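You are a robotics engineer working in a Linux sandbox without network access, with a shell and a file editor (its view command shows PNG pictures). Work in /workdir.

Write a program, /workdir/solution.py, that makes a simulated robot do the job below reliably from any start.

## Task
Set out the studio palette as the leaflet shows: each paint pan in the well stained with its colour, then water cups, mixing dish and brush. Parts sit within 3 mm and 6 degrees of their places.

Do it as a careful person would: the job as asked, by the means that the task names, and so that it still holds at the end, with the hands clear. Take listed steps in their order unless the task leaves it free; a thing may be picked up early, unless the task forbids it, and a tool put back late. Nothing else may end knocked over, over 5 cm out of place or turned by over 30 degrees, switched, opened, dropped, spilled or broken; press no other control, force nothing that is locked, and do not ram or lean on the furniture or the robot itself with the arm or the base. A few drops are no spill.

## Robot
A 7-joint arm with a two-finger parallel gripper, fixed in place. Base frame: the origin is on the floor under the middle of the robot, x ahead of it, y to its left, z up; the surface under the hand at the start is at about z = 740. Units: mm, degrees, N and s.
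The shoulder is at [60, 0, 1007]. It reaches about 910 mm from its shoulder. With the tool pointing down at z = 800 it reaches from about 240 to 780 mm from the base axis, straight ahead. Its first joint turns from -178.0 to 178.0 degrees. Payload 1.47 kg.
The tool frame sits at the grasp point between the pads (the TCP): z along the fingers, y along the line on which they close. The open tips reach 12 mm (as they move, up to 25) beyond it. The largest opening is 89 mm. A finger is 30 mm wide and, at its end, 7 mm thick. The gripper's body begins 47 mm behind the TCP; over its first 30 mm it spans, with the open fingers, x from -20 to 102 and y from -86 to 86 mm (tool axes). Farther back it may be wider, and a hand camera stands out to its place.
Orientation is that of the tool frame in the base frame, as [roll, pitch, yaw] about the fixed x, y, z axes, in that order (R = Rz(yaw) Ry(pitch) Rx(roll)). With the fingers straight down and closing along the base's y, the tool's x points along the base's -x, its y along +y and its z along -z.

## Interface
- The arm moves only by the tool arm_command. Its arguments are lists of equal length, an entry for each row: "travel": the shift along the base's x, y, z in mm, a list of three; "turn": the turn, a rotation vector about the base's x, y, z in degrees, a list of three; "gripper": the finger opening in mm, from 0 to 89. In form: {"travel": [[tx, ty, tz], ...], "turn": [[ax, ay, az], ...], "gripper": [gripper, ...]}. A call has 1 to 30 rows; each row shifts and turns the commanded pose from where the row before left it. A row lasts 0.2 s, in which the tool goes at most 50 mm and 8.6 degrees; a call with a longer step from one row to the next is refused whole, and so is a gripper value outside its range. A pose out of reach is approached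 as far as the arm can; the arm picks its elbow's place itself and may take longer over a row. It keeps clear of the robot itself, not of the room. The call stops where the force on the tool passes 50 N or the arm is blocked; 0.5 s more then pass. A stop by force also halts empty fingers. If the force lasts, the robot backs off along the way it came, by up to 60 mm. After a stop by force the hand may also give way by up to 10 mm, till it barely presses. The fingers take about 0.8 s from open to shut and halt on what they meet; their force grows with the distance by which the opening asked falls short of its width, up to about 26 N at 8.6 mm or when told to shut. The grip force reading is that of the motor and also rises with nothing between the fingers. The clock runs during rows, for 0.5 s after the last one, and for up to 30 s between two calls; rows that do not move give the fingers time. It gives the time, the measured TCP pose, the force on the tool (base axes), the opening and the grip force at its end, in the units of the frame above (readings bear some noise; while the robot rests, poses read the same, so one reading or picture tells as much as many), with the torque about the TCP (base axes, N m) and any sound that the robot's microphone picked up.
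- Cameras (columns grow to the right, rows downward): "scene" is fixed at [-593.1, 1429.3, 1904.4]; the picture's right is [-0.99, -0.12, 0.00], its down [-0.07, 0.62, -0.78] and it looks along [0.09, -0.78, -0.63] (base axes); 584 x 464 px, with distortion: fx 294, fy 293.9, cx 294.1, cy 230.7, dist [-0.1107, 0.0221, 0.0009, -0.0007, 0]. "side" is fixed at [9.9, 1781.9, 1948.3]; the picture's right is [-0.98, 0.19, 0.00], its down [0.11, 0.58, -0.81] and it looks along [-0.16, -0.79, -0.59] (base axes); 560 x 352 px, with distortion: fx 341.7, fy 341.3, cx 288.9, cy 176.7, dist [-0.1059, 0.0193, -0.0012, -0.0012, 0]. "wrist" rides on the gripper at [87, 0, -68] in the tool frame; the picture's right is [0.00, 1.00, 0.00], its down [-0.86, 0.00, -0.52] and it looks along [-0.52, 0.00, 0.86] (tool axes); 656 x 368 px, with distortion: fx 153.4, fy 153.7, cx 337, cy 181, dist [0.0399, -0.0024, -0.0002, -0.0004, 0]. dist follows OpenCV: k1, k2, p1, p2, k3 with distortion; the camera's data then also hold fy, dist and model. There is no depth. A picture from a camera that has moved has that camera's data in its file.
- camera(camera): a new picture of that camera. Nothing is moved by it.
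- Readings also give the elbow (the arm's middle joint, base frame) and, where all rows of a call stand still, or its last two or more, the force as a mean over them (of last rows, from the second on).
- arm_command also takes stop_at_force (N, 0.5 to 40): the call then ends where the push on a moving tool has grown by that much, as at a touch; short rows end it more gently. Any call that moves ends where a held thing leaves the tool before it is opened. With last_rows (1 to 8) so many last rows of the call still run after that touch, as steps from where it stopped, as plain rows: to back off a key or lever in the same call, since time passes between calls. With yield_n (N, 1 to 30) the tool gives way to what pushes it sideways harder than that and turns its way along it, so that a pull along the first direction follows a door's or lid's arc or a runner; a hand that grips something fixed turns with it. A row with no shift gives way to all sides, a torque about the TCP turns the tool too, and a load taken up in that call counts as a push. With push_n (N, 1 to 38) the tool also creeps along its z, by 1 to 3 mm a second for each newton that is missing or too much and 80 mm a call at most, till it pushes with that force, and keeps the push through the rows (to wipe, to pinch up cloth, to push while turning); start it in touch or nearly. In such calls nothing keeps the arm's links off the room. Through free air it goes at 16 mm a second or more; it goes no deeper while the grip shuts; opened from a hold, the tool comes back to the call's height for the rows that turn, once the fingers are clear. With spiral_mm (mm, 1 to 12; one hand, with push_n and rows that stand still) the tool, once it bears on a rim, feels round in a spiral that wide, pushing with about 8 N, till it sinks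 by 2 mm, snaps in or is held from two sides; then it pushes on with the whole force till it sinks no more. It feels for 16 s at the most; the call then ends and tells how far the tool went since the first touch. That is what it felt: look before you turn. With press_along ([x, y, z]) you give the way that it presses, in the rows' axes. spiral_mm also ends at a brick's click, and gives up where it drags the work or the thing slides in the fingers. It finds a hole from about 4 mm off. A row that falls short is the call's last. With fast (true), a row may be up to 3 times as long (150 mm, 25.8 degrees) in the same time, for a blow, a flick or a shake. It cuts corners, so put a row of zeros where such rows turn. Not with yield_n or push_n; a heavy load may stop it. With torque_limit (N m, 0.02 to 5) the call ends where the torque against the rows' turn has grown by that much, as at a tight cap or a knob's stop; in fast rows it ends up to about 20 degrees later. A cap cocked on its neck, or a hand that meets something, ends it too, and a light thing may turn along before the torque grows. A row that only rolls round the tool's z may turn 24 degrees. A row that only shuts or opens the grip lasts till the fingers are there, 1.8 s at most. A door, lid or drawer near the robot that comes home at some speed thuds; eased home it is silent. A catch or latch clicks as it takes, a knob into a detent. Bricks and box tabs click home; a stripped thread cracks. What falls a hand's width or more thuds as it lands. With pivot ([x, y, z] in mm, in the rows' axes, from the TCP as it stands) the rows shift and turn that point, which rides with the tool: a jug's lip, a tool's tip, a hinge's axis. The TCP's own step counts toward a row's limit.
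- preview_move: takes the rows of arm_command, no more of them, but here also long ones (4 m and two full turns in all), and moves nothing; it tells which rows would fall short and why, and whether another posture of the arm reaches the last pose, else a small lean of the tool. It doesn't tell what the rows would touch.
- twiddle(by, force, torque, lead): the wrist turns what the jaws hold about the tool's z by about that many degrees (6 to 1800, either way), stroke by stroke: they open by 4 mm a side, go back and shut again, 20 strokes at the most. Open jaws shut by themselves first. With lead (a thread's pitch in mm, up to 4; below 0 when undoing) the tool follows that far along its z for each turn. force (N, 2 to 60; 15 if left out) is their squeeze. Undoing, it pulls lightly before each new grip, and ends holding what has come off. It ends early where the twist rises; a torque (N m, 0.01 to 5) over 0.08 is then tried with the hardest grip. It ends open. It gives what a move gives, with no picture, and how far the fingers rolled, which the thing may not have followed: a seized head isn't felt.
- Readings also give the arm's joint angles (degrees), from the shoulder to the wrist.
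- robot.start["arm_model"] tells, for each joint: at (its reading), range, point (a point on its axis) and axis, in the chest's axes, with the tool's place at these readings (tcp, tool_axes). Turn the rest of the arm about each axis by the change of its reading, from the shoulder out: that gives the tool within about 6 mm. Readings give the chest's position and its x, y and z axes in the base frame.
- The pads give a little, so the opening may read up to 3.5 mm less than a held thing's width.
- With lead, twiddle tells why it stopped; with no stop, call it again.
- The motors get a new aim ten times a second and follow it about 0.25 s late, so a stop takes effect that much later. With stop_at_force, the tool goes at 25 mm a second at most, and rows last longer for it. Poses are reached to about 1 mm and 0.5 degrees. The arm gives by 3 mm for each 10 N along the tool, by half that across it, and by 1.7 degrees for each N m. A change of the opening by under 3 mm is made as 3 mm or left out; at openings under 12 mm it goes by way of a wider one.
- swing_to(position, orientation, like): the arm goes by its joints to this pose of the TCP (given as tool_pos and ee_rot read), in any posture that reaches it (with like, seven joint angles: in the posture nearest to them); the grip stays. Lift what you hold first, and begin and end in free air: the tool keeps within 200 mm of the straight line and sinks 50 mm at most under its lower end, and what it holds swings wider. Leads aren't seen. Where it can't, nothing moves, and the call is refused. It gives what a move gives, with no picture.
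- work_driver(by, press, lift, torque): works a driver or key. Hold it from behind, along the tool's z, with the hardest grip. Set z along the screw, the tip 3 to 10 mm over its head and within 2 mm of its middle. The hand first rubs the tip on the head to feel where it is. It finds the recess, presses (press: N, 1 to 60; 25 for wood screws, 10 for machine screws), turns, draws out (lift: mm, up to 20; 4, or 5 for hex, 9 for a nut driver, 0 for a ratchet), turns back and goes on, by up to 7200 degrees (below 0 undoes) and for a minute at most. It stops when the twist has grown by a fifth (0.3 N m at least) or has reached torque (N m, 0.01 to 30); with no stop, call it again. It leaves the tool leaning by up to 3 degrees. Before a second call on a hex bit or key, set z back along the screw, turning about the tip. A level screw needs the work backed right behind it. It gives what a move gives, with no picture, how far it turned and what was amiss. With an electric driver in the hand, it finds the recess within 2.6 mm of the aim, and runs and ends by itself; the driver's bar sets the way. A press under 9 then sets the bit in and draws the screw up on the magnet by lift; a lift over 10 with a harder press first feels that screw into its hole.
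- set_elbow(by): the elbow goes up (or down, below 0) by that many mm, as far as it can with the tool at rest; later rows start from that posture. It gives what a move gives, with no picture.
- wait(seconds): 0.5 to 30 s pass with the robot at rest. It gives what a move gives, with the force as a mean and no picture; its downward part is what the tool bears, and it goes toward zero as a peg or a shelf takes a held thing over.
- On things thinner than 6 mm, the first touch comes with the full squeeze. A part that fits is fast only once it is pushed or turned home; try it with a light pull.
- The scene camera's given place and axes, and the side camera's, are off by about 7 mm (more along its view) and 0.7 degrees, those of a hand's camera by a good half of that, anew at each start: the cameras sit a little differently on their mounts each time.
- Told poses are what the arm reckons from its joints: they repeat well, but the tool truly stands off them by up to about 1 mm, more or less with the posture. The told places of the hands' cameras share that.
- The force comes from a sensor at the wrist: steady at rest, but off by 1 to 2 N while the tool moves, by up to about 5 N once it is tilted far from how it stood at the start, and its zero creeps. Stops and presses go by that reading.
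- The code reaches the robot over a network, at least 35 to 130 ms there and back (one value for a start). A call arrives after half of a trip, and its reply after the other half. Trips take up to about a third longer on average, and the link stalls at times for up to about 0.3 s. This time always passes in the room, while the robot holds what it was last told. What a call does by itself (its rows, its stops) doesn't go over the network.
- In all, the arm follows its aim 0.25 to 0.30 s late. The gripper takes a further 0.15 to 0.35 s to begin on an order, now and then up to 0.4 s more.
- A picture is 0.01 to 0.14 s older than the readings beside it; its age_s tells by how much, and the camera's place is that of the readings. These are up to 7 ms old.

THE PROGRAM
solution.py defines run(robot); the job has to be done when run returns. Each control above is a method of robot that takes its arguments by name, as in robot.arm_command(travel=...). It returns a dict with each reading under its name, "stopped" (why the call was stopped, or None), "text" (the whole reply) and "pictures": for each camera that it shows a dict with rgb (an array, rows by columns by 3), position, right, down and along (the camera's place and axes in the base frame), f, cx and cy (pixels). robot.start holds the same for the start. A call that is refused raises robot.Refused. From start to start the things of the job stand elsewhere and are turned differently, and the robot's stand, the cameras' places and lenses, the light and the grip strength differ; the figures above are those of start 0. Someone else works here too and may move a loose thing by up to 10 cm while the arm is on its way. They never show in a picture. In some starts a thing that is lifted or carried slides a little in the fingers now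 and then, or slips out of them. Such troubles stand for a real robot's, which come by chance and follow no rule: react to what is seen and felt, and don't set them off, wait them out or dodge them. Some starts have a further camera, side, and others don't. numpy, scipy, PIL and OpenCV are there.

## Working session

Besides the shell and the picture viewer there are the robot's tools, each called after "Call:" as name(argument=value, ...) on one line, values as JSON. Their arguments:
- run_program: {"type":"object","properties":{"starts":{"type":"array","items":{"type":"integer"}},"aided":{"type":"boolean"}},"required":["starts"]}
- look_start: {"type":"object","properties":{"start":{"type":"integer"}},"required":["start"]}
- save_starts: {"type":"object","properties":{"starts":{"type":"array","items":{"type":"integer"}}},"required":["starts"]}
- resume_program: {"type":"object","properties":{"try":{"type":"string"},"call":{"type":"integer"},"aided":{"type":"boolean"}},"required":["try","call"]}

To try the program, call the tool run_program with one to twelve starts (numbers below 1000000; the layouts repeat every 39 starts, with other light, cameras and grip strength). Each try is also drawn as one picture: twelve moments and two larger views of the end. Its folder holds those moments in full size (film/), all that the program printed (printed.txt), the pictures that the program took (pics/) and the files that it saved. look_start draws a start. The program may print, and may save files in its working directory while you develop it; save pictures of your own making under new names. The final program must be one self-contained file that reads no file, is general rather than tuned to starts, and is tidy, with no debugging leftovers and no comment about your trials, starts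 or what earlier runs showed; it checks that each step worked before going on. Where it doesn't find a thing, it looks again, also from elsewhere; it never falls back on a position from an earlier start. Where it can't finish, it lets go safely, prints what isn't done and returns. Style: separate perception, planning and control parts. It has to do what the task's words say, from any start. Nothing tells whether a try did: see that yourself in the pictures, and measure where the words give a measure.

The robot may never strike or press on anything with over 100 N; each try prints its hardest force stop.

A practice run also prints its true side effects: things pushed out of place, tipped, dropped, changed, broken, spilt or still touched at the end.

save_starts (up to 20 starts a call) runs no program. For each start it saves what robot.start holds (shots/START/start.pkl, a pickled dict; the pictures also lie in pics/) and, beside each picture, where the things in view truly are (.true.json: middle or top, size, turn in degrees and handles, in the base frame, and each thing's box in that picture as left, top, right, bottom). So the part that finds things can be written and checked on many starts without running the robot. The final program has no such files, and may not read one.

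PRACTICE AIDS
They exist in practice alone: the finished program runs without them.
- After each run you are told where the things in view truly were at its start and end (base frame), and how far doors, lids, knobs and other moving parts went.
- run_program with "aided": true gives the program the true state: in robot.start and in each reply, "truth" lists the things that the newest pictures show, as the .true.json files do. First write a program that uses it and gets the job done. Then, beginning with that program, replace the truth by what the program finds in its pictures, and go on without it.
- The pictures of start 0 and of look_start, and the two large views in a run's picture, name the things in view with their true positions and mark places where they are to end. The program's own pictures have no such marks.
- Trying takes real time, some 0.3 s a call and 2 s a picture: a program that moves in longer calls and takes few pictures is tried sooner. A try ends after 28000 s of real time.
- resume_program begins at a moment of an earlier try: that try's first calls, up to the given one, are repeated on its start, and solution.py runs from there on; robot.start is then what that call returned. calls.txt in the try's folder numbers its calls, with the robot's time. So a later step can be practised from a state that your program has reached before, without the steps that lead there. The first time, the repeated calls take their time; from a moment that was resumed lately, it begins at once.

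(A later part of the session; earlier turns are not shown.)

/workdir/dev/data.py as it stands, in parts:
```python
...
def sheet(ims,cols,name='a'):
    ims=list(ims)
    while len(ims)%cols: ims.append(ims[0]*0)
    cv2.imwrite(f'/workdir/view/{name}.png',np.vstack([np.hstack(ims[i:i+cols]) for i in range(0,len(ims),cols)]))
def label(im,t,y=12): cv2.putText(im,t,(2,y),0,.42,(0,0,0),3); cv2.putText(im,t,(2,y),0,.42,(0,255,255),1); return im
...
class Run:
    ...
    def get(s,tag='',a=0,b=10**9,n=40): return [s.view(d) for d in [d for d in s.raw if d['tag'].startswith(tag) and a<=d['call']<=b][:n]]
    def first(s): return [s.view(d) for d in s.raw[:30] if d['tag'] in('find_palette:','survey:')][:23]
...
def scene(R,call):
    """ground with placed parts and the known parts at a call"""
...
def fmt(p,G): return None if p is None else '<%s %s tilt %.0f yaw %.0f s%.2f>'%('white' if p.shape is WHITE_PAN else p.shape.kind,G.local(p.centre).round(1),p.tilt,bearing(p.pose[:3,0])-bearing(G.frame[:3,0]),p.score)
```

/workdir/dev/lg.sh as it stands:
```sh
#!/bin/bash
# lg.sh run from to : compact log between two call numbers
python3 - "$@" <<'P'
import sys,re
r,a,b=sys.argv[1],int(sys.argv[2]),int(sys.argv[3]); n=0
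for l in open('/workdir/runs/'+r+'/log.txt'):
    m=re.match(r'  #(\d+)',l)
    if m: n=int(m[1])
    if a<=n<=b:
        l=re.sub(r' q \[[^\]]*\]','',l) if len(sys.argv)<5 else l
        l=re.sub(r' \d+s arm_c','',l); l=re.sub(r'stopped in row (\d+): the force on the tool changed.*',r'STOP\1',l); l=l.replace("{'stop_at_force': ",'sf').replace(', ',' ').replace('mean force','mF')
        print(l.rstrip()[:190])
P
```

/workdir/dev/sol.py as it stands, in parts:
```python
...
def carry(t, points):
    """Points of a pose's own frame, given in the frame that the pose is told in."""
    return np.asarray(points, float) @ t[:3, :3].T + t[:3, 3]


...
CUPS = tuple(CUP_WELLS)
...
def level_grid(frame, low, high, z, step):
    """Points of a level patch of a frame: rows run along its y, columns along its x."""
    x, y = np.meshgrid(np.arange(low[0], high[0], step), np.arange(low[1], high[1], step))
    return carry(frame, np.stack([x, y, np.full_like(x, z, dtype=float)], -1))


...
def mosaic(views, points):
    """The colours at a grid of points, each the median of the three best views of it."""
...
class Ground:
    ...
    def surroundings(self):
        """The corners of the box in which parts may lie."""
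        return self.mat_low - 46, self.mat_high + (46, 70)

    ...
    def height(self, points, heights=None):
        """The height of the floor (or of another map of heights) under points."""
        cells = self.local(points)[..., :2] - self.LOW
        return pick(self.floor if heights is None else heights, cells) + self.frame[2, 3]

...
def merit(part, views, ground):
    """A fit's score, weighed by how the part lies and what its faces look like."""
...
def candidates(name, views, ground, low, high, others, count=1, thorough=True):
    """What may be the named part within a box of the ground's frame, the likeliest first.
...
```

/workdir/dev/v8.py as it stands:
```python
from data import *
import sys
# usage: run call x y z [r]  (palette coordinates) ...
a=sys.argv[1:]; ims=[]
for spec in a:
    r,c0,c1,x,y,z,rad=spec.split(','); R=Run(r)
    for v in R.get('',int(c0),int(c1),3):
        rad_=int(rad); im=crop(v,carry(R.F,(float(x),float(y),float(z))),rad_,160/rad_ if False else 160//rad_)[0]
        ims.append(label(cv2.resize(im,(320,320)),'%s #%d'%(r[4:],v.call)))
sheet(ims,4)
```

Call:
run_program(starts=[200,201,202,203,204,205,206,207])

```text
start 200: the program ran to its end; ended at 1488 s after 1100 calls; force stops 0; side effects: none; picture: runs/029_start200/film.png
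truly, at the start (base frame, mm): green paint pan middle [541.0, 102.0, 748.0], turned -133.0 degrees; teal paint pan middle [390.0, 126.0, 759.0], turned -52.0 degrees; blue paint pan middle [518.0, 159.0, 759.0], turned 46.0 degrees; black paint pan middle [-42.0, 532.0, 759.0], turned -71.0 degrees; grey paint pan middle [589.0, 162.0, 755.0], turned -87.0 degrees; brown paint pan middle [204.0, 684.0, 759.0], turned 122.0 degrees; purple paint pan middle [270.0, 625.0, 759.0], turned -77.0 degrees; pink paint pan middle [105.0, 717.0, 759.0], turned 133.0 degrees; red paint pan middle [332.0, 131.0, 759.0], turned -51.0 degrees; orange paint pan middle [232.0, 233.0, 759.0], turned 59.0 degrees; gold paint pan middle [523.0, 266.0, 759.0], turned -13.0 degrees; yellow paint pan middle [30.0, 627.0, 759.0], turned 117.0 degrees; beige paint pan middle [91.0, 564.0, 759.0], turned 170.0 degrees; white paint pan middle [351.0, 190.0, 759.0], turned -78.0 degrees; mixing dish middle [145.0, 633.0, 766.0], turned -41.0 degrees; small water cup middle [536.0, 465.0, 759.0], turned -42.0 degrees
truly, at the end (base frame, mm): green paint pan middle [279.0, 523.0, 765.0], turned -45.0 degrees; teal paint pan middle [312.0, 491.0, 765.0], turned -45.0 degrees; blue paint pan middle [345.0, 458.0, 765.0], turned 136.0 degrees; black paint pan middle [376.0, 425.0, 765.0], turned -45.0 degrees; grey paint pan middle [410.0, 393.0, 765.0], turned -45.0 degrees; brown paint pan middle [397.0, 337.0, 765.0], turned -135.0 degrees; purple paint pan middle [363.0, 304.0, 765.0], turned 45.0 degrees; pink paint pan middle [307.0, 291.0, 765.0], turned 135.0 degrees; red paint pan middle [275.0, 324.0, 765.0], turned -45.0 degrees; orange paint pan middle [243.0, 356.0, 765.0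], turned 135.0 degrees; gold paint pan middle [211.0, 388.0, 765.0], turned -45.0 degrees; yellow paint pan middle [178.0, 421.0, 765.0], turned 135.0 degrees; beige paint pan middle [191.0, 477.0, 765.0], turned 45.0 degrees; white paint pan middle [223.0, 509.0, 765.0], turned -134.0 degrees; mixing dish middle [145.0, 633.0, 766.0], turned -41.0 degrees; small water cup middle [355.0, 378.0, 774.0], turned -112.0 degrees
s.n > BUDGET[0] or time.time() - s.t0 > BUDGET[1]: raise RuntimeError('dev budget')
                                                          ^^^^^^^^^^^^^^^^^^^^^^^^^^^^^^^^
RuntimeError: dev budget

2195s #1101 survey missing ['second cup'] #136; survey missing ['second cup'] #236; survey missing ['second cup'] #766; survey missing ['second cup'] #883; bring_home:second cup it was not found #883; survey missing ['second cup'] #1004

start 201: the program ran to its end; ended at 877 s after 679 calls; force stops 0; side effects: none; picture: runs/029_start201/film.png
truly, at the start (base frame, mm): green paint pan middle [627.0, 117.0, 748.0], turned 128.0 degrees; teal paint pan middle [666.0, 163.0, 754.0], turned 74.0 degrees; blue paint pan middle [569.0, 100.0, 759.0], turned -97.0 degrees; black paint pan middle [146.0, 406.0, 753.0], turned -7.0 degrees; grey paint pan middle [592.0, 237.0, 759.0], turned 153.0 degrees; brown paint pan middle [16.0, 539.0, 753.0], turned 42.0 degrees; purple paint pan middle [354.0, 682.0, 759.0], turned -113.0 degrees; pink paint pan middle [304.0, 751.0, 759.0], turned -113.0 degrees; red paint pan middle [537.0, 286.0, 759.0], turned -83.0 degrees; orange paint pan middle [437.0, 219.0, 759.0], turned 153.0 degrees; gold paint pan middle [675.0, 299.0, 759.0], turned 36.0 degrees; yellow paint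 pan middle [116.0, 653.0, 759.0], turned 179.0 degrees; beige paint pan middle [172.0, 592.0, 759.0], turned -54.0 degrees; white paint pan middle [634.0, 439.0, 759.0], turned 124.0 degrees; mixing dish middle [251.0, 668.0, 766.0], turned -41.0 degrees; small water cup middle [361.0, 240.0, 768.0], turned -90.0 degrees
truly, at the end (base frame, mm): green paint pan middle [386.0, 556.0, 765.0], turned 134.0 degrees; teal paint pan middle [419.0, 523.0, 765.0], turned -45.0 degrees; blue paint pan middle [451.0, 490.0, 765.0], turned -46.0 degrees; black paint pan middle [484.0, 457.0, 765.0], turned 134.0 degrees; grey paint pan middle [515.0, 424.0, 765.0], turned -45.0 degrees; brown paint pan middle [501.0, 369.0, 765.0], turned -136.0 degrees; purple paint pan middle [469.0, 337.0, 765.0], turned -136.0 degrees; pink paint pan middle [413.0, 324.0, 765.0], turned 134.0 degrees; red paint pan middle [381.0, 356.0, 765.0], turned -45.0 degrees; orange paint pan middle [348.0, 389.0, 765.0], turned -46.0 degrees; gold paint pan middle [316.0, 422.0, 765.0], turned 135.0 degrees; yellow paint pan middle [284.0, 455.0, 765.0], turned 134.0 degrees; beige paint pan middle [298.0, 511.0, 765.0], turned -135.0 degrees; white paint pan middle [330.0, 543.0, 765.0], turned 45.0 degrees; mixing dish middle [379.0, 461.0, 772.0], turned -46.0 degrees; small water cup middle [462.0, 412.0, 774.0], turned -12.0 degrees
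The palette is set out.
1366s #679 jiggled 0.6 #549

start 202: the program ran to its end; ended at 700 s after 559 calls; force stops 0; side effects: none; picture: runs/029_start202/film.png
truly, at the start (base frame, mm): green paint pan middle [573.0, 39.0, 759.0], turned 75.0 degrees; teal paint pan middle [553.0, -33.0, 759.0], turned -125.0 degrees; black paint pan middle [269.0, 503.0, 759.0], turned 26.0 degrees; grey paint pan middle [640.0, -8.0, 748.0], turned -48.0 degrees; brown paint pan middle [380.0, 557.0, 759.0], turned 178.0 degrees; purple paint pan middle [244.0, 429.0, 759.0], turned -35.0 degrees; pink paint pan middle [217.0, 237.0, 759.0], turned -90.0 degrees; red paint pan middle [518.0, -83.0, 756.0], turned -39.0 degrees; orange paint pan middle [403.0, 69.0, 759.0], turned 30.0 degrees; gold paint pan middle [592.0, 129.0, 759.0], turned -108.0 degrees; yellow paint pan middle [120.0, 469.0, 759.0], turned 50.0 degrees; beige paint pan middle [172.0, 450.0, 759.0], turned -54.0 degrees; white paint pan middle [596.0, 218.0, 759.0], turned -172.0 degrees; mixing dish middle [210.0, 566.0, 766.0], turned 41.0 degrees; small water cup middle [739.0, 145.0, 768.0], turned 67.0 degrees; small water cup middle [518.0, 106.0, 768.0], turned -115.0 degrees
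truly, at the end (base frame, mm): green paint pan middle [386.0, 416.0, 765.0], turned -45.0 degrees; teal paint pan middle [418.0, 384.0, 765.0], turned 135.0 degrees; blue paint pan middle [450.0, 352.0, 765.0], turned 135.0 degrees; black paint pan middle [484.0, 319.0, 765.0], turned 135.0 degrees; grey paint pan middle [516.0, 286.0, 765.0], turned 135.0 degrees; brown paint pan middle [502.0, 231.0, 765.0], turned -135.0 degrees; purple paint pan middle [470.0, 198.0, 765.0], turned 45.0 degrees; pink paint pan middle [414.0, 185.0, 765.0], turned -45.0 degrees; red paint pan middle [381.0, 217.0, 765.0], turned -45.0 degrees; orange paint pan middle [349.0, 250.0, 765.0], turned 134.0 degrees; gold paint pan middle [316.0, 282.0, 765.0], turned -45.0 degrees; yellow paint pan middle [284.0, 315.0, 765.0], turned -45.0 degrees; beige paint pan middle [297.0, 371.0, 765.0], turned -136.0 degrees; white paint pan middle [329.0, 403.0, 765.0], turned -135.0 degrees; mixing dish middle [379.0, 322.0, 772.0], turned -45.0 degrees; small water cup middle [428.0, 238.0, 774.0], turned 127.0 degrees
The palette is set out.
1234s #559 put_home:first cup the arm was stopped on its way #430

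start 203: the program ran to its end; ended at 798 s after 633 calls; force stops 0; side effects: none; picture: runs/029_start203/film.png
truly, at the start (base frame, mm): green paint pan middle [558.0, 279.0, 759.0], turned -135.0 degrees; teal paint pan middle [451.0, 216.0, 759.0], turned 50.0 degrees; blue paint pan middle [583.0, 221.0, 753.0], turned -21.0 degrees; black paint pan middle [93.0, 530.0, 759.0], turned -53.0 degrees; grey paint pan middle [482.0, 293.0, 759.0], turned 64.0 degrees; brown paint pan middle [249.0, 796.0, 759.0], turned -103.0 degrees; purple paint pan middle [145.0, 619.0, 759.0], turned -41.0 degrees; pink paint pan middle [-18.0, 619.0, 759.0], turned -135.0 degrees; red paint pan middle [272.0, 320.0, 759.0], turned 86.0 degrees; orange paint pan middle [371.0, 230.0, 759.0], turned 100.0 degrees; gold paint pan middle [664.0, 293.0, 748.0], turned -49.0 degrees; yellow paint pan middle [60.0, 764.0, 759.0], turned 67.0 degrees; beige paint pan middle [101.0, 663.0, 759.0], turned -54.0 degrees; white paint pan middle [614.0, 483.0, 755.0], turned 10.0 degrees; mixing dish middle [180.0, 739.0, 766.0], turned -41.0 degrees; small water cup middle [648.0, 425.0, 768.0], turned -153.0 degrees
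truly, at the end (base frame, mm): green paint pan middle [315.0, 629.0, 765.0], turned 135.0 degrees; teal paint pan middle [348.0, 596.0, 765.0], turned -45.0 degrees; blue paint pan middle [380.0, 564.0, 765.0], turned 135.0 degrees; black paint pan middle [413.0, 531.0, 765.0], turned -45.0 degrees; grey paint pan middle [444.0, 498.0, 765.0], turned 135.0 degrees; brown paint pan middle [431.0, 442.0, 765.0], turned -135.0 degrees; purple paint pan middle [399.0, 410.0, 765.0], turned 45.0 degrees; pink paint pan middle [342.0, 397.0, 765.0], turned 135.0 degrees; red paint pan middle [310.0, 430.0, 765.0], turned 135.0 degrees; orange paint pan middle [278.0, 462.0, 765.0], turned 135.0 degrees; gold paint pan middle [245.0, 495.0, 765.0], turned -45.0 degrees; yellow paint pan middle [213.0, 527.0, 765.0], turned 135.0 degrees; beige paint pan middle [227.0, 583.0, 765.0], turned -135.0 degrees; white paint pan middle [259.0, 615.0, 765.0], turned 45.0 degrees; mixing dish middle [308.0, 534.0, 772.0], turned -45.0 degrees; small water cup middle [392.0, 485.0, 774.0], turned -63.0 degrees
The palette is set out.
1315s #633

start 204: the program ran to its end; ended at 782 s after 626 calls; force stops 0; side effects: none; picture: runs/029_start204/film.png
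truly, at the start (base frame, mm): green paint pan middle [621.0, 81.0, 759.0], turned -149.0 degrees; teal paint pan middle [567.0, 31.0, 759.0], turned 120.0 degrees; blue paint pan middle [612.0, 205.0, 759.0], turned 53.0 degrees; black paint pan middle [340.0, 566.0, 759.0], turned 16.0 degrees; grey paint pan middle [500.0, 70.0, 759.0], turned -76.0 degrees; brown paint pan middle [215.0, 246.0, 759.0], turned 155.0 degrees; purple paint pan middle [146.0, 407.0, 759.0], turned 160.0 degrees; red paint pan middle [333.0, 80.0, 753.0], turned 36.0 degrees; orange paint pan middle [255.0, 200.0, 759.0], turned 113.0 degrees; gold paint pan middle [541.0, 145.0, 759.0], turned 114.0 degrees; yellow paint pan middle [88.0, 550.0, 759.0], turned -40.0 degrees; beige paint pan middle [161.0, 499.0, 759.0], turned 122.0 degrees; white paint pan middle [751.0, 220.0, 748.0], turned -130.0 degrees; mixing dish middle [216.0, 562.0, 766.0], turned -41.0 degrees; small water cup middle [552.0, 232.0, 768.0], turned -138.0 degrees; small water cup middle [731.0, 127.0, 759.0], turned 42.0 degrees
truly, at the end (base frame, mm): green paint pan middle [350.0, 452.0, 765.0], turned 135.0 degrees; teal paint pan middle [383.0, 419.0, 765.0], turned 135.0 degrees; blue paint pan middle [415.0, 387.0, 765.0], turned 135.0 degrees; black paint pan middle [448.0, 355.0, 765.0], turned 135.0 degrees; grey paint pan middle [480.0, 322.0, 765.0], turned -45.0 degrees; brown paint pan middle [467.0, 266.0, 765.0], turned -135.0 degrees; purple paint pan middle [434.0, 234.0, 765.0], turned -135.0 degrees; pink paint pan middle [379.0, 220.0, 765.0], turned -45.0 degrees; red paint pan middle [346.0, 253.0, 765.0], turned 135.0 degrees; orange paint pan middle [313.0, 286.0, 765.0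], turned 135.0 degrees; gold paint pan middle [281.0, 318.0, 765.0], turned 135.0 degrees; yellow paint pan middle [248.0, 351.0, 765.0], turned -45.0 degrees; beige paint pan middle [262.0, 406.0, 765.0], turned 45.0 degrees; white paint pan middle [294.0, 438.0, 765.0], turned -135.0 degrees; mixing dish middle [343.0, 357.0, 772.0], turned -45.0 degrees; small water cup middle [427.0, 308.0, 774.0], turned -49.0 degrees
The palette is set out.
1265s #626

start 205: the program ran to its end; ended at 767 s after 601 calls; force stops 0; side effects: none; picture: runs/029_start205/film.png
truly, at the start (base frame, mm): green paint pan middle [521.0, 282.0, 759.0], turned -121.0 degrees; teal paint pan middle [441.0, 185.0, 759.0], turned -73.0 degrees; blue paint pan middle [509.0, 62.0, 753.0], turned 133.0 degrees; black paint pan middle [48.0, 539.0, 759.0], turned -45.0 degrees; grey paint pan middle [625.0, 199.0, 755.0], turned 33.0 degrees; brown paint pan middle [100.0, 506.0, 759.0], turned 130.0 degrees; purple paint pan middle [145.0, 548.0, 759.0], turned -41.0 degrees; pink paint pan middle [-30.0, 600.0, 759.0], turned -6.0 degrees; red paint pan middle [578.0, 441.0, 757.0], turned -62.0 degrees; orange paint pan middle [691.0, 296.0, 759.0], turned 75.0 degrees; gold paint pan middle [549.0, 216.0, 759.0], turned 47.0 degrees; yellow paint pan middle [35.0, 668.0, 759.0], turned -78.0 degrees; beige paint pan middle [80.0, 745.0, 754.0], turned -170.0 degrees; white paint pan middle [379.0, 226.0, 759.0], turned 52.0 degrees; mixing dish middle [180.0, 668.0, 766.0], turned -41.0 degrees; small water cup middle [548.0, 371.0, 768.0], turned 135.0 degrees
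truly, at the end (base frame, mm): green paint pan middle [316.0, 556.0, 765.0], turned 135.0 degrees; teal paint pan middle [348.0, 524.0, 765.0], turned 135.0 degrees; blue paint pan middle [380.0, 492.0, 765.0], turned -45.0 degrees; black paint pan middle [413.0, 459.0, 765.0], turned -45.0 degrees; grey paint pan middle [445.0, 425.0, 765.0], turned 135.0 degrees; brown paint pan middle [431.0, 371.0, 765.0], turned 45.0 degrees; purple paint pan middle [398.0, 338.0, 765.0], turned 45.0 degrees; pink paint pan middle [342.0, 325.0, 765.0], turned -45.0 degrees; red paint pan middle [311.0, 357.0, 765.0], turned 135.0 degrees; orange paint pan middle [278.0, 390.0, 765.0], turned 135.0 degrees; gold paint pan middle [246.0, 423.0, 765.0], turned 135.0 degrees; yellow paint pan middle [213.0, 455.0, 765.0], turned -45.0 degrees; beige paint pan middle [227.0, 511.0, 765.0], turned -135.0 degrees; white paint pan middle [260.0, 543.0, 765.0], turned 45.0 degrees; mixing dish middle [308.0, 461.0, 772.0], turned -45.0 degrees; small water cup middle [357.0, 377.0, 774.0], turned 164.0 degrees
The palette is set out.
1304s #601 jiggled 0.3 #492; jiggled 0.2 #515

start 206: the program ran to its end; ended at 889 s after 666 calls; force stops 0; side effects: none; picture: runs/029_start206/film.png
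truly, at the start (base frame, mm): green paint pan middle [589.0, 93.0, 759.0], turned 118.0 degrees; teal paint pan middle [626.0, 51.0, 754.0], turned -99.0 degrees; blue paint pan middle [689.0, 211.0, 759.0], turned -149.0 degrees; black paint pan middle [195.0, 359.0, 753.0], turned -110.0 degrees; grey paint pan middle [647.0, 138.0, 759.0], turned -120.0 degrees; brown paint pan middle [245.0, 505.0, 759.0], turned 140.0 degrees; pink paint pan middle [266.0, 303.0, 755.0], turned -37.0 degrees; red paint pan middle [541.0, 223.0, 759.0], turned -49.0 degrees; orange paint pan middle [640.0, 424.0, 759.0], turned 113.0 degrees; gold paint pan middle [522.0, 144.0, 759.0], turned 108.0 degrees; white paint pan middle [399.0, 211.0, 759.0], turned -144.0 degrees; mixing dish middle [286.0, 633.0, 766.0], turned -41.0 degrees; small water cup middle [692.0, 317.0, 768.0], turned 170.0 degrees; small water cup middle [764.0, 291.0, 768.0], turned -97.0 degrees; pocket brush middle [536.0, 508.0, 765.0], turned -42.0 degrees
truly, at the end (base frame, mm): green paint pan middle [420.0, 522.0, 765.0], turned 135.0 degrees; teal paint pan middle [453.0, 490.0, 765.0], turned 135.0 degrees; blue paint pan middle [486.0, 457.0, 765.0], turned -45.0 degrees; black paint pan middle [519.0, 424.0, 765.0], turned 135.0 degrees; grey paint pan middle [551.0, 392.0, 765.0], turned -45.0 degrees; brown paint pan middle [538.0, 336.0, 765.0], turned 45.0 degrees; purple paint pan middle [505.0, 303.0, 765.0], turned 45.0 degrees; pink paint pan middle [449.0, 290.0, 765.0], turned -45.0 degrees; red paint pan middle [416.0, 322.0, 765.0], turned -45.0 degrees; orange paint pan middle [384.0, 355.0, 765.0], turned 135.0 degrees; gold paint pan middle [352.0, 388.0, 765.0],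 turned 135.0 degrees; yellow paint pan middle [319.0, 421.0, 765.0], turned 135.0 degrees; beige paint pan middle [333.0, 477.0, 765.0], turned -135.0 degrees; white paint pan middle [365.0, 508.0, 765.0], turned -135.0 degrees; mixing dish middle [414.0, 427.0, 772.0], turned -45.0 degrees; small water cup middle [463.0, 343.0, 774.0], turned -144.0 degrees
The palette is set out.
1465s #666 put_home:black the arm was stopped on its way #144; short 4.9 blue #203; jiggled 1.5 #557; jiggled 0.8 #580

start 207: the program ran to its end; ended at 744 s after 595 calls; force stops 0; side effects: none; picture: runs/029_start207/film.png
truly, at the start (base frame, mm): green paint pan middle [620.0, 144.0, 759.0], turned -41.0 degrees; teal paint pan middle [567.0, 91.0, 759.0], turned -52.0 degrees; blue paint pan middle [740.0, 175.0, 759.0], turned -170.0 degrees; black paint pan middle [280.0, 318.0, 759.0], turned -6.0 degrees; grey paint pan middle [663.0, 180.0, 759.0], turned 7.0 degrees; brown paint pan middle [232.0, 366.0, 759.0], turned 13.0 degrees; purple paint pan middle [112.0, 568.0, 753.0], turned 123.0 degrees; pink paint pan middle [283.0, 684.0, 759.0], turned 134.0 degrees; red paint pan middle [422.0, 154.0, 756.0], turned -76.0 degrees; orange paint pan middle [789.0, 211.0, 759.0], turned 51.0 degrees; gold paint pan middle [688.0, 81.0, 759.0], turned 6.0 degrees; yellow paint pan middle [232.0, 576.0, 759.0], turned 146.0 degrees; beige paint pan middle [204.0, 623.0, 759.0], turned 178.0 degrees; white paint pan middle [677.0, 256.0, 759.0], turned 41.0 degrees; mixing dish middle [322.0, 598.0, 766.0], turned -41.0 degrees; small water cup middle [535.0, 153.0, 768.0], turned 47.0 degrees
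truly, at the end (base frame, mm): green paint pan middle [456.0, 487.0, 765.0], turned -45.0 degrees; teal paint pan middle [488.0, 455.0, 765.0], turned -45.0 degrees; blue paint pan middle [522.0, 422.0, 765.0], turned 135.0 degrees; black paint pan middle [554.0, 390.0, 765.0], turned 135.0 degrees; grey paint pan middle [586.0, 357.0, 765.0], turned 135.0 degrees; brown paint pan middle [573.0, 301.0, 765.0], turned 45.0 degrees; purple paint pan middle [540.0, 269.0, 765.0], turned 45.0 degrees; pink paint pan middle [484.0, 255.0, 765.0], turned 135.0 degrees; red paint pan middle [452.0, 288.0, 765.0], turned -45.0 degrees; orange paint pan middle [419.0, 320.0, 765.0], turned -45.0 degrees; gold paint pan middle [387.0, 352.0, 765.0], turned -45.0 degrees; yellow paint pan middle [354.0, 385.0, 765.0], turned 135.0 degrees; beige paint pan middle [367.0, 441.0, 765.0], turned 45.0 degrees; white paint pan middle [400.0, 473.0, 765.0], turned 45.0 degrees; mixing dish middle [449.0, 392.0, 772.0], turned -45.0 degrees; small water cup middle [532.0, 343.0, 774.0], turned 136.0 degrees
The palette is set out.
1251s #595
```

```bash
cd /workdir/dev && grep -n "cup" ../runs/029_start200/log.txt | grep -v shot | cut -c1-200 | head -70
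```

```text
65:<< candidates [<cup [276.1, 214.0, -5.1] tilt 90 yaw 181 s0.31> <cup [130.3, 213.0, -5.0] tilt 90 yaw 181 s0.29> <cup [412.2, 129.1, -0.4] tilt 34 yaw 49 s0.27> <cup [324.4, 21.8, 9.8] tilt 51 yaw 
66:>> look_closely [first cup <cup [276.1, 214.0, -5.1] tilt 90 yaw 181 s0.31>] #72 571s
74:<<< confirmed None best <cup [277.7, 221.4, -5.1] tilt 90 yaw -0 s0.08>
77:>> look_closely [first cup <cup [130.3, 213.0, -5.0] tilt 90 yaw 181 s0.29>] #81 597s
84:<<< confirmed <cup [132.1, 211.9, -5.1] tilt 90 yaw 184 s0.38> best <cup [132.1, 211.9, -5.1] tilt 90 yaw 184 s0.38>
85:<< look_closely [<cup [132.1, 211.9, -5.1] tilt 90 yaw 184 s0.38> [V V V]] 
86:>> look_closely [second cup <cup [412.2, 129.1, -0.4] tilt 34 yaw 49 s0.27>] #90 607s
94:<<< confirmed None best <cup [416.1, 126.9, -3.7] tilt 27 yaw 48 s0.06>
97:>> look_closely [second cup <cup [324.4, 21.8, 9.8] tilt 51 yaw 29 s0.27>] #99 617s
106:<<< confirmed None best <cup [326.5, 19.1, 8.6] tilt 54 yaw 30 s0.08>
109:>> look_closely [second cup <cup [50.1, 105.5, 16.4] tilt 33 yaw 41 s0.19>] #109 630s
116:<<< confirmed None best <cup [48.9, 105.3, 17.6] tilt 142 yaw 224 s0.08>
117:<<< candidates [<cup [43.6, 120.8, 18.9] tilt 86 yaw -99 s0.25>] 
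124:<<< confirmed None best <cup [44.3, 120.6, 18.0] tilt 87 yaw -90 s0.14>
126:>> look_closely [second cup <cup [-168.9, 46.9, 12.5] tilt 40 yaw 52 s0.07>] #127 651s
133:<<< confirmed None best <cup [-166.7, 45.4, 14.9] tilt 50 yaw 57 s0.03>
153:=   first cup <cup [132.1, 211.9, -5.1] tilt 90 yaw 184 s0.38>
195:<< candidates [<cup [130.8, 212.6, -5.0] tilt 90 yaw 179 s0.35> <cup [-356.3, 24.8, 6.9] tilt 83 yaw -1 s0.32> <cup [416.3, 156.2, -1.9] tilt 31 yaw 48 s0.27> <cup [-350.5, 155.8, 6.0] tilt 90 yaw
196:>> look_closely [first cup <cup [132.1, 211.9, -5.1] tilt 90 yaw 184 s0.38>] #181 900s
206:<<< confirmed <cup [131.0, 212.5, -5.0] tilt 90 yaw 183 s0.38> best <cup [131.0, 212.5, -5.0] tilt 90 yaw 183 s0.38>
207:<< look_closely [<cup [131.0, 212.5, -5.0] tilt 90 yaw 183 s0.38> [V V V]] 
208:>> look_closely [second cup <cup [-356.3, 24.8, 6.9] tilt 83 yaw -1 s0.32>] #191 928s
215:<<< confirmed None best <cup [-357.9, 24.4, 6.0] tilt 90 yaw 94 s0.05>
218:>> look_closely [second cup <cup [416.3, 156.2, -1.9] tilt 31 yaw 48 s0.27>] #200 938s
227:<<< confirmed None best <cup [418.4, 156.9, -3.7] tilt 36 yaw 48 s0.13>
230:>> look_closely [second cup <cup [-350.5, 155.8, 6.0] tilt 90 yaw 180 s0.23>] #209 948s
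237:<<< confirmed None best <cup [-351.5, 154.9, 6.0] tilt 90 yaw -0 s0.08>
240:>> look_closely [second cup <cup [-354.5, -134.9, 7.1] tilt 104 yaw -2 s0.28>] #218 959s
248:<<< confirmed None best <cup [-356.0, -135.6, 5.7] tilt 78 yaw 175 s0.06>
251:>> look_closely [second cup <cup [-8.8, 122.6, 11.7] tilt 92 yaw -122 s0.21>] #227 968s
259:<<< confirmed None best <cup [-10.8, 123.4, 11.8] tilt 109 yaw -91 s0.15>
279:=   first cup <cup [131.0, 212.5, -5.0] tilt 90 yaw 183 s0.38>
986:> set_out [first cup] #583 1424s
988:>> bring_home [first cup] #583 1424s
990:>>> seek [first cup <cup [131.0, 212.5, -5.0] tilt 90 yaw 183 s0.38>] #583 1424s
991:>>>> look_closely [first cup <cup [131.0, 212.5, -5.0] tilt 90 yaw 183 s0.38>] #583 1424s
999:<<<<< confirmed <cup [131.6, 212.2, -5.0] tilt 90 yaw 185 s0.34> best <cup [131.6, 212.2, -5.0] tilt 90 yaw 185 s0.34>
1000:<<<< look_closely [<cup [131.6, 212.2, -5.0] tilt 90 yaw 185 s0.34> [V V V]] 
1001:<<< seek [<cup [131.6, 212.2, -5.0] tilt 90 yaw 185 s0.34> [V V V]] 
1003:>>> pick [first cup <cup [131.6, 212.2, -5.0] tilt 90 yaw 128 s0.34> [V V V]] #592 1437s
1006:>>>> take [<cup [131.2, 212.5, -5.0] tilt 90 yaw -86 s0.43> [-18.6, 0.0, 0.0] 38.00] #595 1440s
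1013:>>> set_down [first cup [477.7, 265.1, 788.5]] #599 1445s
1021:>> bring_home [first cup] #605 1453s
1023:>>> seek [first cup <cup [230.4, 30.2, 6.0] tilt 90 yaw 200 s0.00>] #605 1453s
1024:>>>> look_closely [first cup <cup [230.4, 30.2, 6.0] tilt 90 yaw 200 s0.00>] #605 1453s
1032:<<<<< confirmed <cup [229.7, 30.2, 6.0] tilt 90 yaw 175 s0.33> best <cup [229.7, 30.2, 6.0] tilt 90 yaw 175 s0.33>
1033:<<<< look_closely [<cup [229.7, 30.2, 6.0] tilt 90 yaw 175 s0.33> [V V V]] 
1034:<<< seek [<cup [229.7, 30.2, 6.0] tilt 90 yaw 175 s0.33> [V V V]] 
1036:>>> pick [first cup <cup [229.7, 30.2, 6.0] tilt 90 yaw 88 s0.33> [V V V]] #614 1463s
1039:>>>> take [<cup [229.4, 29.4, 6.0] tilt 90 yaw -98 s0.39> [-18.0, 0.0, 4.8] 38.00] #617 1468s
1046:>>> set_down [first cup [454.4, 262.8, 783.4]] #621 1473s
1055:>> bring_home [first cup] #627 1484s
1057:>>> seek [first cup <cup [229.8, 15.7, 4.0] tilt 0 yaw 12 s0.00>] #627 1484s
1058:>>>> look_closely [first cup <cup [229.8, 15.7, 4.0] tilt 0 yaw 12 s0.00>] #627 1484s
1064:<<<<< confirmed <cup [222.9, 13.4, 4.0] tilt 0 yaw 12 s0.61> best <cup [222.9, 13.4, 4.0] tilt 0 yaw 12 s0.61>
1065:<<<< look_closely [<cup [222.9, 13.4, 4.0] tilt 0 yaw 12 s0.61> [V V]] 
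1066:<<< seek [<cup [222.9, 13.4, 4.0] tilt 0 yaw 12 s0.61> [V V]] 
1068:>>> pick [first cup <cup [222.9, 13.4, 4.0] tilt 0 yaw 12 s0.61> [V V]] #633 1489s
1071:>>>> take [<cup [222.9, 13.4, 4.0] tilt 0 yaw 12 s0.59> [0.0, 0.0, 18.6] 38.00] #636 1494s
1078:>>> put_home [first cup <plan 0.7 w38+9 tz[0.0, 0.0, -1.0] home>] #640 1499s
1093:<<<< sits_right True first cup [<cup [63.8, 23.1, 10.0] tilt 0 yaw -0 s0.32>] [0.5 0.  0. ]
1098:> set_out [second cup] #649 1511s
1100:>> bring_home [second cup] #649 1511s
1138:<<<< candidates [<cup [-146.7, 41.3, 25.4] tilt 90 yaw 10 s0.15> <cup [410.7, 167.2, 4.2] tilt 110 yaw 182 s0.20> <cup [49.8, 93.9, 28.3] tilt 106 yaw -87 s0.24> <cup [38.1, -8.2, 22.5] tilt 57 y
1139:>>>> look_closely [second cup <cup [-146.7, 41.3, 25.4] tilt 90 yaw 10 s0.15>] #694 1592s
1146:<<<<< confirmed None best <cup [-143.9, 43.6, 20.6] tilt 79 yaw -88 s0.12>
1149:>>>> look_closely [second cup <cup [410.7, 167.2, 4.2] tilt 110 yaw 182 s0.20>] #703 1615s
1158:<<<<< confirmed None best <cup [409.1, 163.7, 5.0] tilt 112 yaw 180 s0.11>
1161:>>>> look_closely [second cup <cup [49.8, 93.9, 28.3] tilt 106 yaw -87 s0.24>] #712 1625s
1169:<<<<< confirmed None best <cup [50.4, 90.6, 28.7] tilt 109 yaw -92 s0.14>
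```

View /workdir/runs/029_start200/film.png

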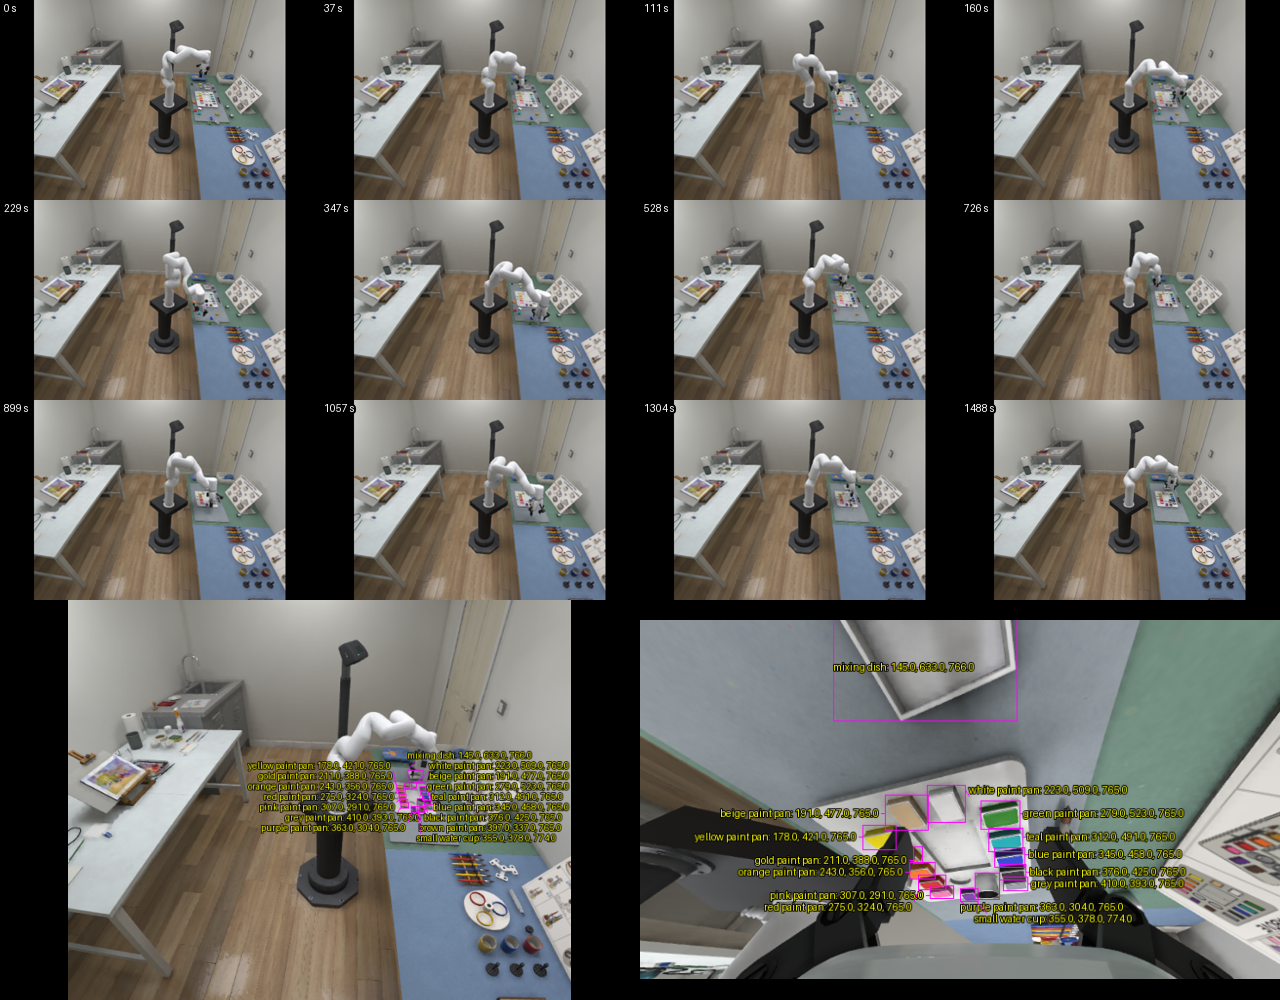

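```bash
cd /workdir/dev && export OMP_NUM_THREADS=1 && cat v9.py; ls ../runs | grep -E "start(5|44|83|122|161)$"; for r in $(ls ../runs | grep -E "start(5|44|83|122|161)$" | tail -3); do echo $r; grep -E "^=   (first|second) cup" ../runs/$r/log.txt | head -4; done; python3 v9.py 029_start200 0 72
```

```text
from data import *
import sys
R=Run(sys.argv[1]); vs=R.get('survey',int(sys.argv[2]),int(sys.argv[3]),15)
g=level_grid(R.F,(-640,-300),(640,480),-12,1.0)[::-1]
im=np.ascontiguousarray(np.clip(mosaic(vs,g)[0],0,255).astype(np.uint8)[:,:,::-1]); lo,hi=R.G.surroundings()
cv2.rectangle(im,(int(lo[0]+640),int(480-lo[1])),(int(hi[0]+640),int(480-hi[1])),(0,0,255)); cv2.imwrite('/workdir/view/a.png',im); print(len(vs),lo,hi)
010_start5
015_start5
021_start122
010_start5
015_start5
=   first cup <cup [277.7, 212.8, -5.0] tilt 90 yaw 2 s0.34>
=   first cup <cup [131.2, 212.9, -5.0] tilt 90 yaw 2 s0.29>
=   second cup <cup [277.6, 212.7, -5.0] tilt 90 yaw 2 s0.35>
021_start122
=   first cup <cup [129.8, 213.0, -5.0] tilt 90 yaw 4 s0.42>
=   second cup <cup [275.6, 214.8, -5.0] tilt 90 yaw 2 s0.45>
15 [-416. -226.] [416. 240.]
```

View /workdir/view/a.png

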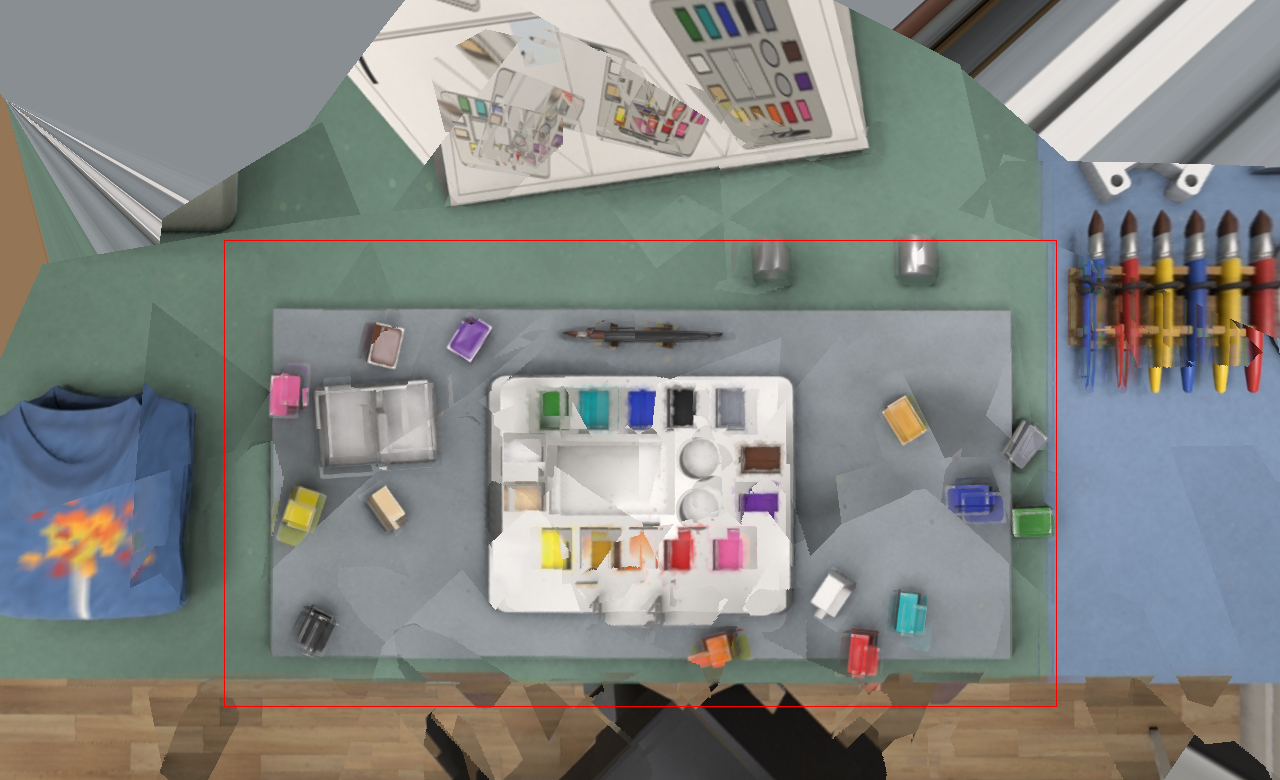

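```bash
cd /workdir/dev && export OMP_NUM_THREADS=1 && python3 v9.py 029_start200 136 181 && cp ../view/a.png ../view/b.png && python3 v8.py 029_start200,72,81,276,214,-5,80 029_start200,45,58,276,214,-5,80 && ./lg.sh 029_start200 72 81
```

```text
15 [-416. -226.] [416. 240.]
  #72 shot 22 survey:
<< lay_palette None [0. 0. 0. 0. 0. 0.]
<< candidates [<dish [-265.0 55.2 2.0] tilt 0 yaw 184 s0.65>]
<< candidates [<brush [1.0 143.1 1.7] tilt 90 yaw -89 s0.63>]
<< candidates [<cup [276.1 214.0 -5.1] tilt 90 yaw 181 s0.31> <cup [130.3 213.0 -5.0] tilt 90 yaw 181 s0.29> <cup [412.2 129.1 -0.4] tilt 34 yaw 49 s0.27> <cup [324.4 21.8 9.8] tilt 51 yaw 2
>> look_closely [first cup <cup [276.1 214.0 -5.1] tilt 90 yaw 181 s0.31>] #72 571s
  #74 28  [643.1 366.1 815.6] [-179.8 8.0 -119.4] F [0.1 -1.0 -0.1] w 88.7 0.0
    off [-0.1 -1.1  0.6  0.2  0.   0.2]
  #75 shot 23 seek:first cup
  #77 11  [619.9 383.2 818.3] [-179.6 -20.2 -44.3] F [-0.1 0.4 -0.3] w 88.7 0.1
  #78 shot 24 seek:first cup
  #80 11  [636.2 360.7 816.0] [-180.0 7.9 30.6] F [-0.1 -0.2 0.3] w 88.7 0.0
  #81 shot 25 seek:first cup
<<< confirmed None best <cup [277.7 221.4 -5.1] tilt 90 yaw -0 s0.08>
<<< candidates []
<< look_closely [None [V V V]]
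>> look_closely [first cup <cup [130.3 213.0 -5.0] tilt 90 yaw 181 s0.29>] #81 597s
```

View /workdir/view/b.png

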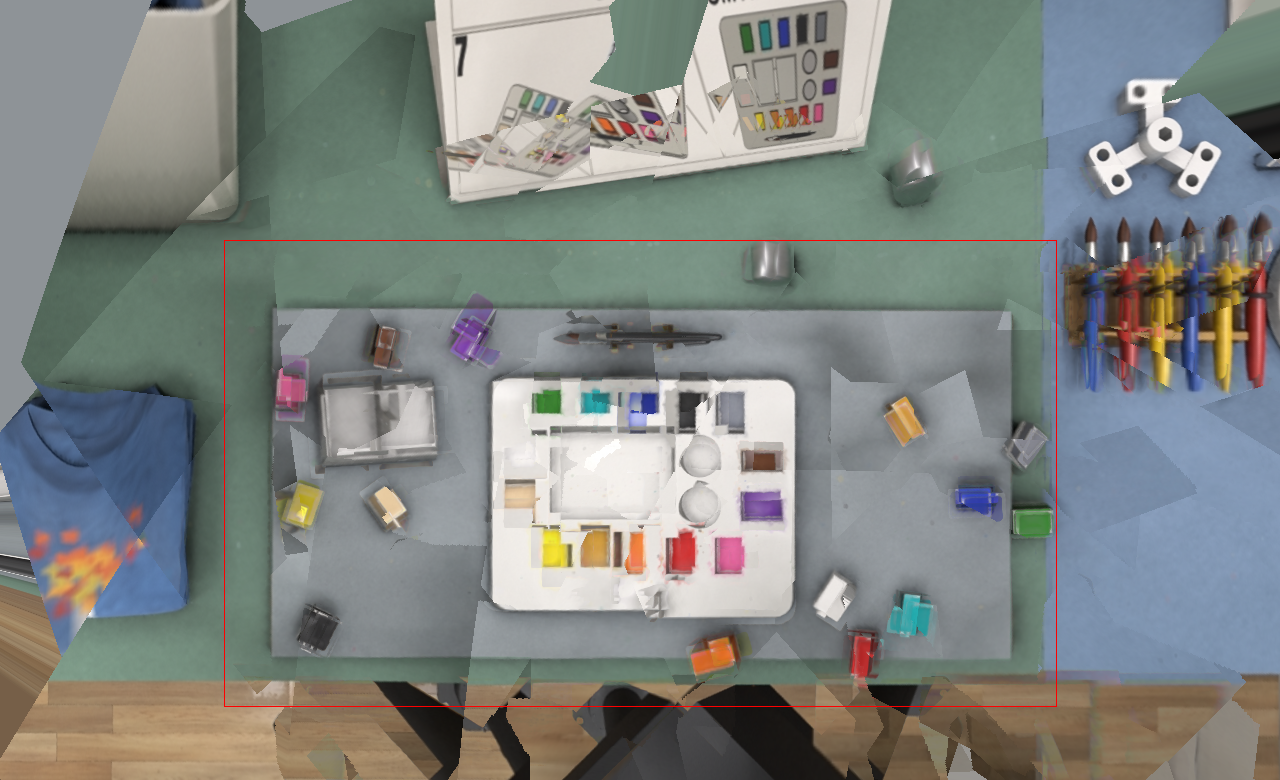

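View /workdir/view/a.png

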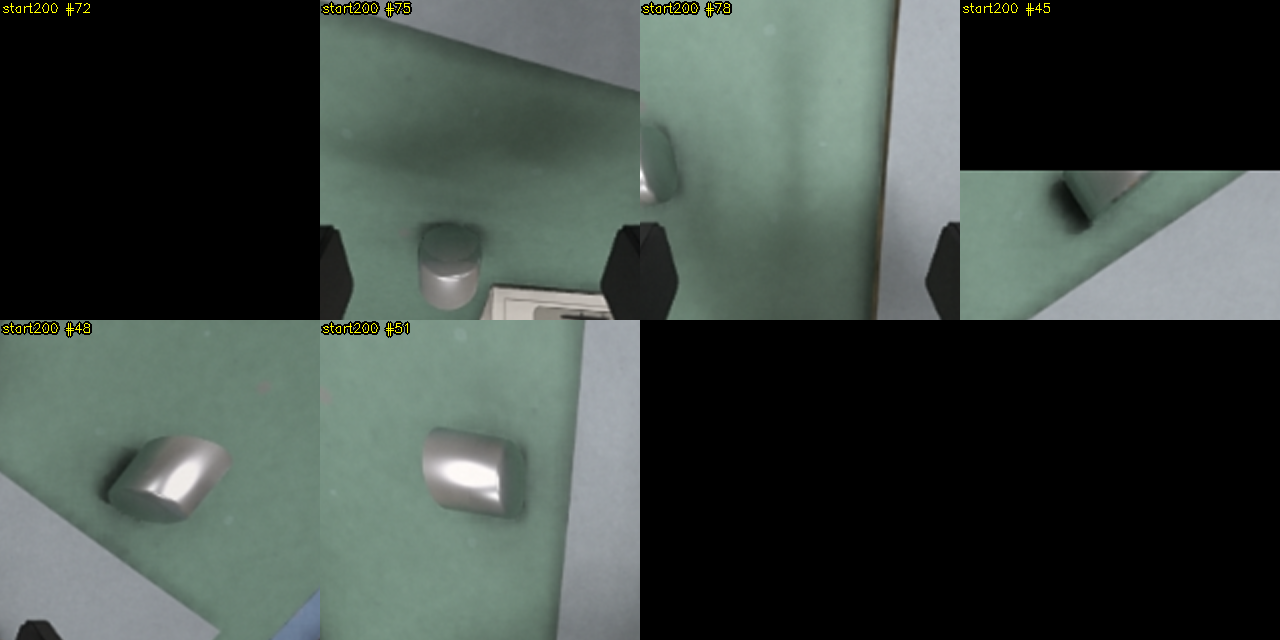

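```bash
cd /workdir/dev && export OMP_NUM_THREADS=1 && cat > t_w.py <<'E'
from data import *
import sys
R=Run('029_start200'); G,parts,placed=scene(R,140)
for a,b in ((137,181),(650,694),(767,811)):
    views=R.get('survey',a,b,15)
    G,parts,placed=scene(R,a)
    lo,hi=G.surroundings(); t=time.time()
    for f in candidates(CUPS[0],views,G,lo-100,hi+100,list(parts.values()),8,True): print(a,fmt(f,G),'merit %.2f'%merit(f,views,G))
    print(time.time()-t, G.height(carry(G.frame,(273,300,0)),G.tall)-G.frame[2,3])
E
python3 t_w.py
```

```text
137 <cup [270.7 299.7  -5. ] tilt 90 yaw 191 s0.30> merit 0.30
137 <cup [513.9 108.1  -4.3] tilt 77 yaw 0 s0.34> merit 0.32
137 <cup [511.5 164.1  -5. ] tilt 90 yaw -90 s0.31> merit 0.31
137 <cup [479.2 224.4  -5. ] tilt 90 yaw -133 s0.28> merit 0.28
137 <cup [449.2 161.4  -5. ] tilt 90 yaw 67 s0.30> merit 0.30
137 <cup [-354.6   25.4    6.9] tilt 83 yaw 1 s0.32> merit 0.32
137 <cup [47.8 72.9 12. ] tilt 90 yaw 180 s0.19> merit 0.27
137 <cup [527.  303.9  -5. ] tilt 90 yaw -62 s0.27> merit 0.27
40.75557589530945 -24.0
650 <cup [269.2 299.   -5. ] tilt 90 yaw 12 s0.36> merit 0.36
650 <cup [207.3 343.6   0.8] tilt 74 yaw 208 s0.26> merit 0.26
650 <cup [516.6 167.7  -2.5] tilt 88 yaw 135 s0.26> merit 0.26
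650 <cup [157.6 331.8  -7. ] tilt 0 yaw 45 s0.24> merit 0.24
650 <cup [187.8 314.3  -5. ] tilt 90 yaw 48 s0.23> merit 0.23
650 <cup [-131.6  286.2   -5. ] tilt 90 yaw 175 s0.25> merit 0.25
650 <cup [484.4 265.7  -5. ] tilt 90 yaw 6 s0.18> merit 0.18
650 <cup [479.9 162.9  -5. ] tilt 90 yaw -98 s0.22> merit 0.22
28.767970323562622 -24.0
767 <cup [-515.6   66.5   -5. ] tilt 90 yaw 179 s0.25> merit 0.35
767 <cup [517.8 298.5  -5. ] tilt 90 yaw 115 s0.36> merit 0.36
767 <cup [514.1 167.8  -5. ] tilt 90 yaw 91 s0.32> merit 0.32
767 <cup [269.2 298.5  -5. ] tilt 90 yaw 193 s0.29> merit 0.29
767 <cup [452.  162.3  -5.4] tilt 98 yaw 153 s0.27> merit 0.21
767 <cup [-166.5   73.7   15.3] tilt 69 yaw 1 s0.25> merit 0.25
767 <cup [484.  199.7  -5. ] tilt 90 yaw -81 s0.23> merit 0.23
767 <cup [-130.1  286.5   -5. ] tilt 90 yaw 183 s0.23> merit 0.23
32.351040840148926 -24.0
```

```bash
cd /workdir/dev && export OMP_NUM_THREADS=1 && cat > v10.py <<'E'
from data import *
import sys
ims=[]
for r in sys.argv[1:]:
    R=Run(r); vs=R.first()
    g=level_grid(R.F,(-640,-380),(640,420),-20,2.0)[::-1]
    im=np.ascontiguousarray(np.clip(mosaic(vs,g)[0],0,255).astype(np.uint8)[:,:,::-1]); lo,hi=R.G.surroundings()
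    for m in (0,100): cv2.rectangle(im,(int(lo[0]-m+640)//2,int(420-lo[1]+m)//2),(int(hi[0]+m+640)//2,int(420-hi[1]-m)//2),(0,0,255))
    ims.append(label(im,r))
sheet(ims,2)
E
python3 v10.py 029_start20{1,2,3,4,5,7}
```

```text
(no output)
```

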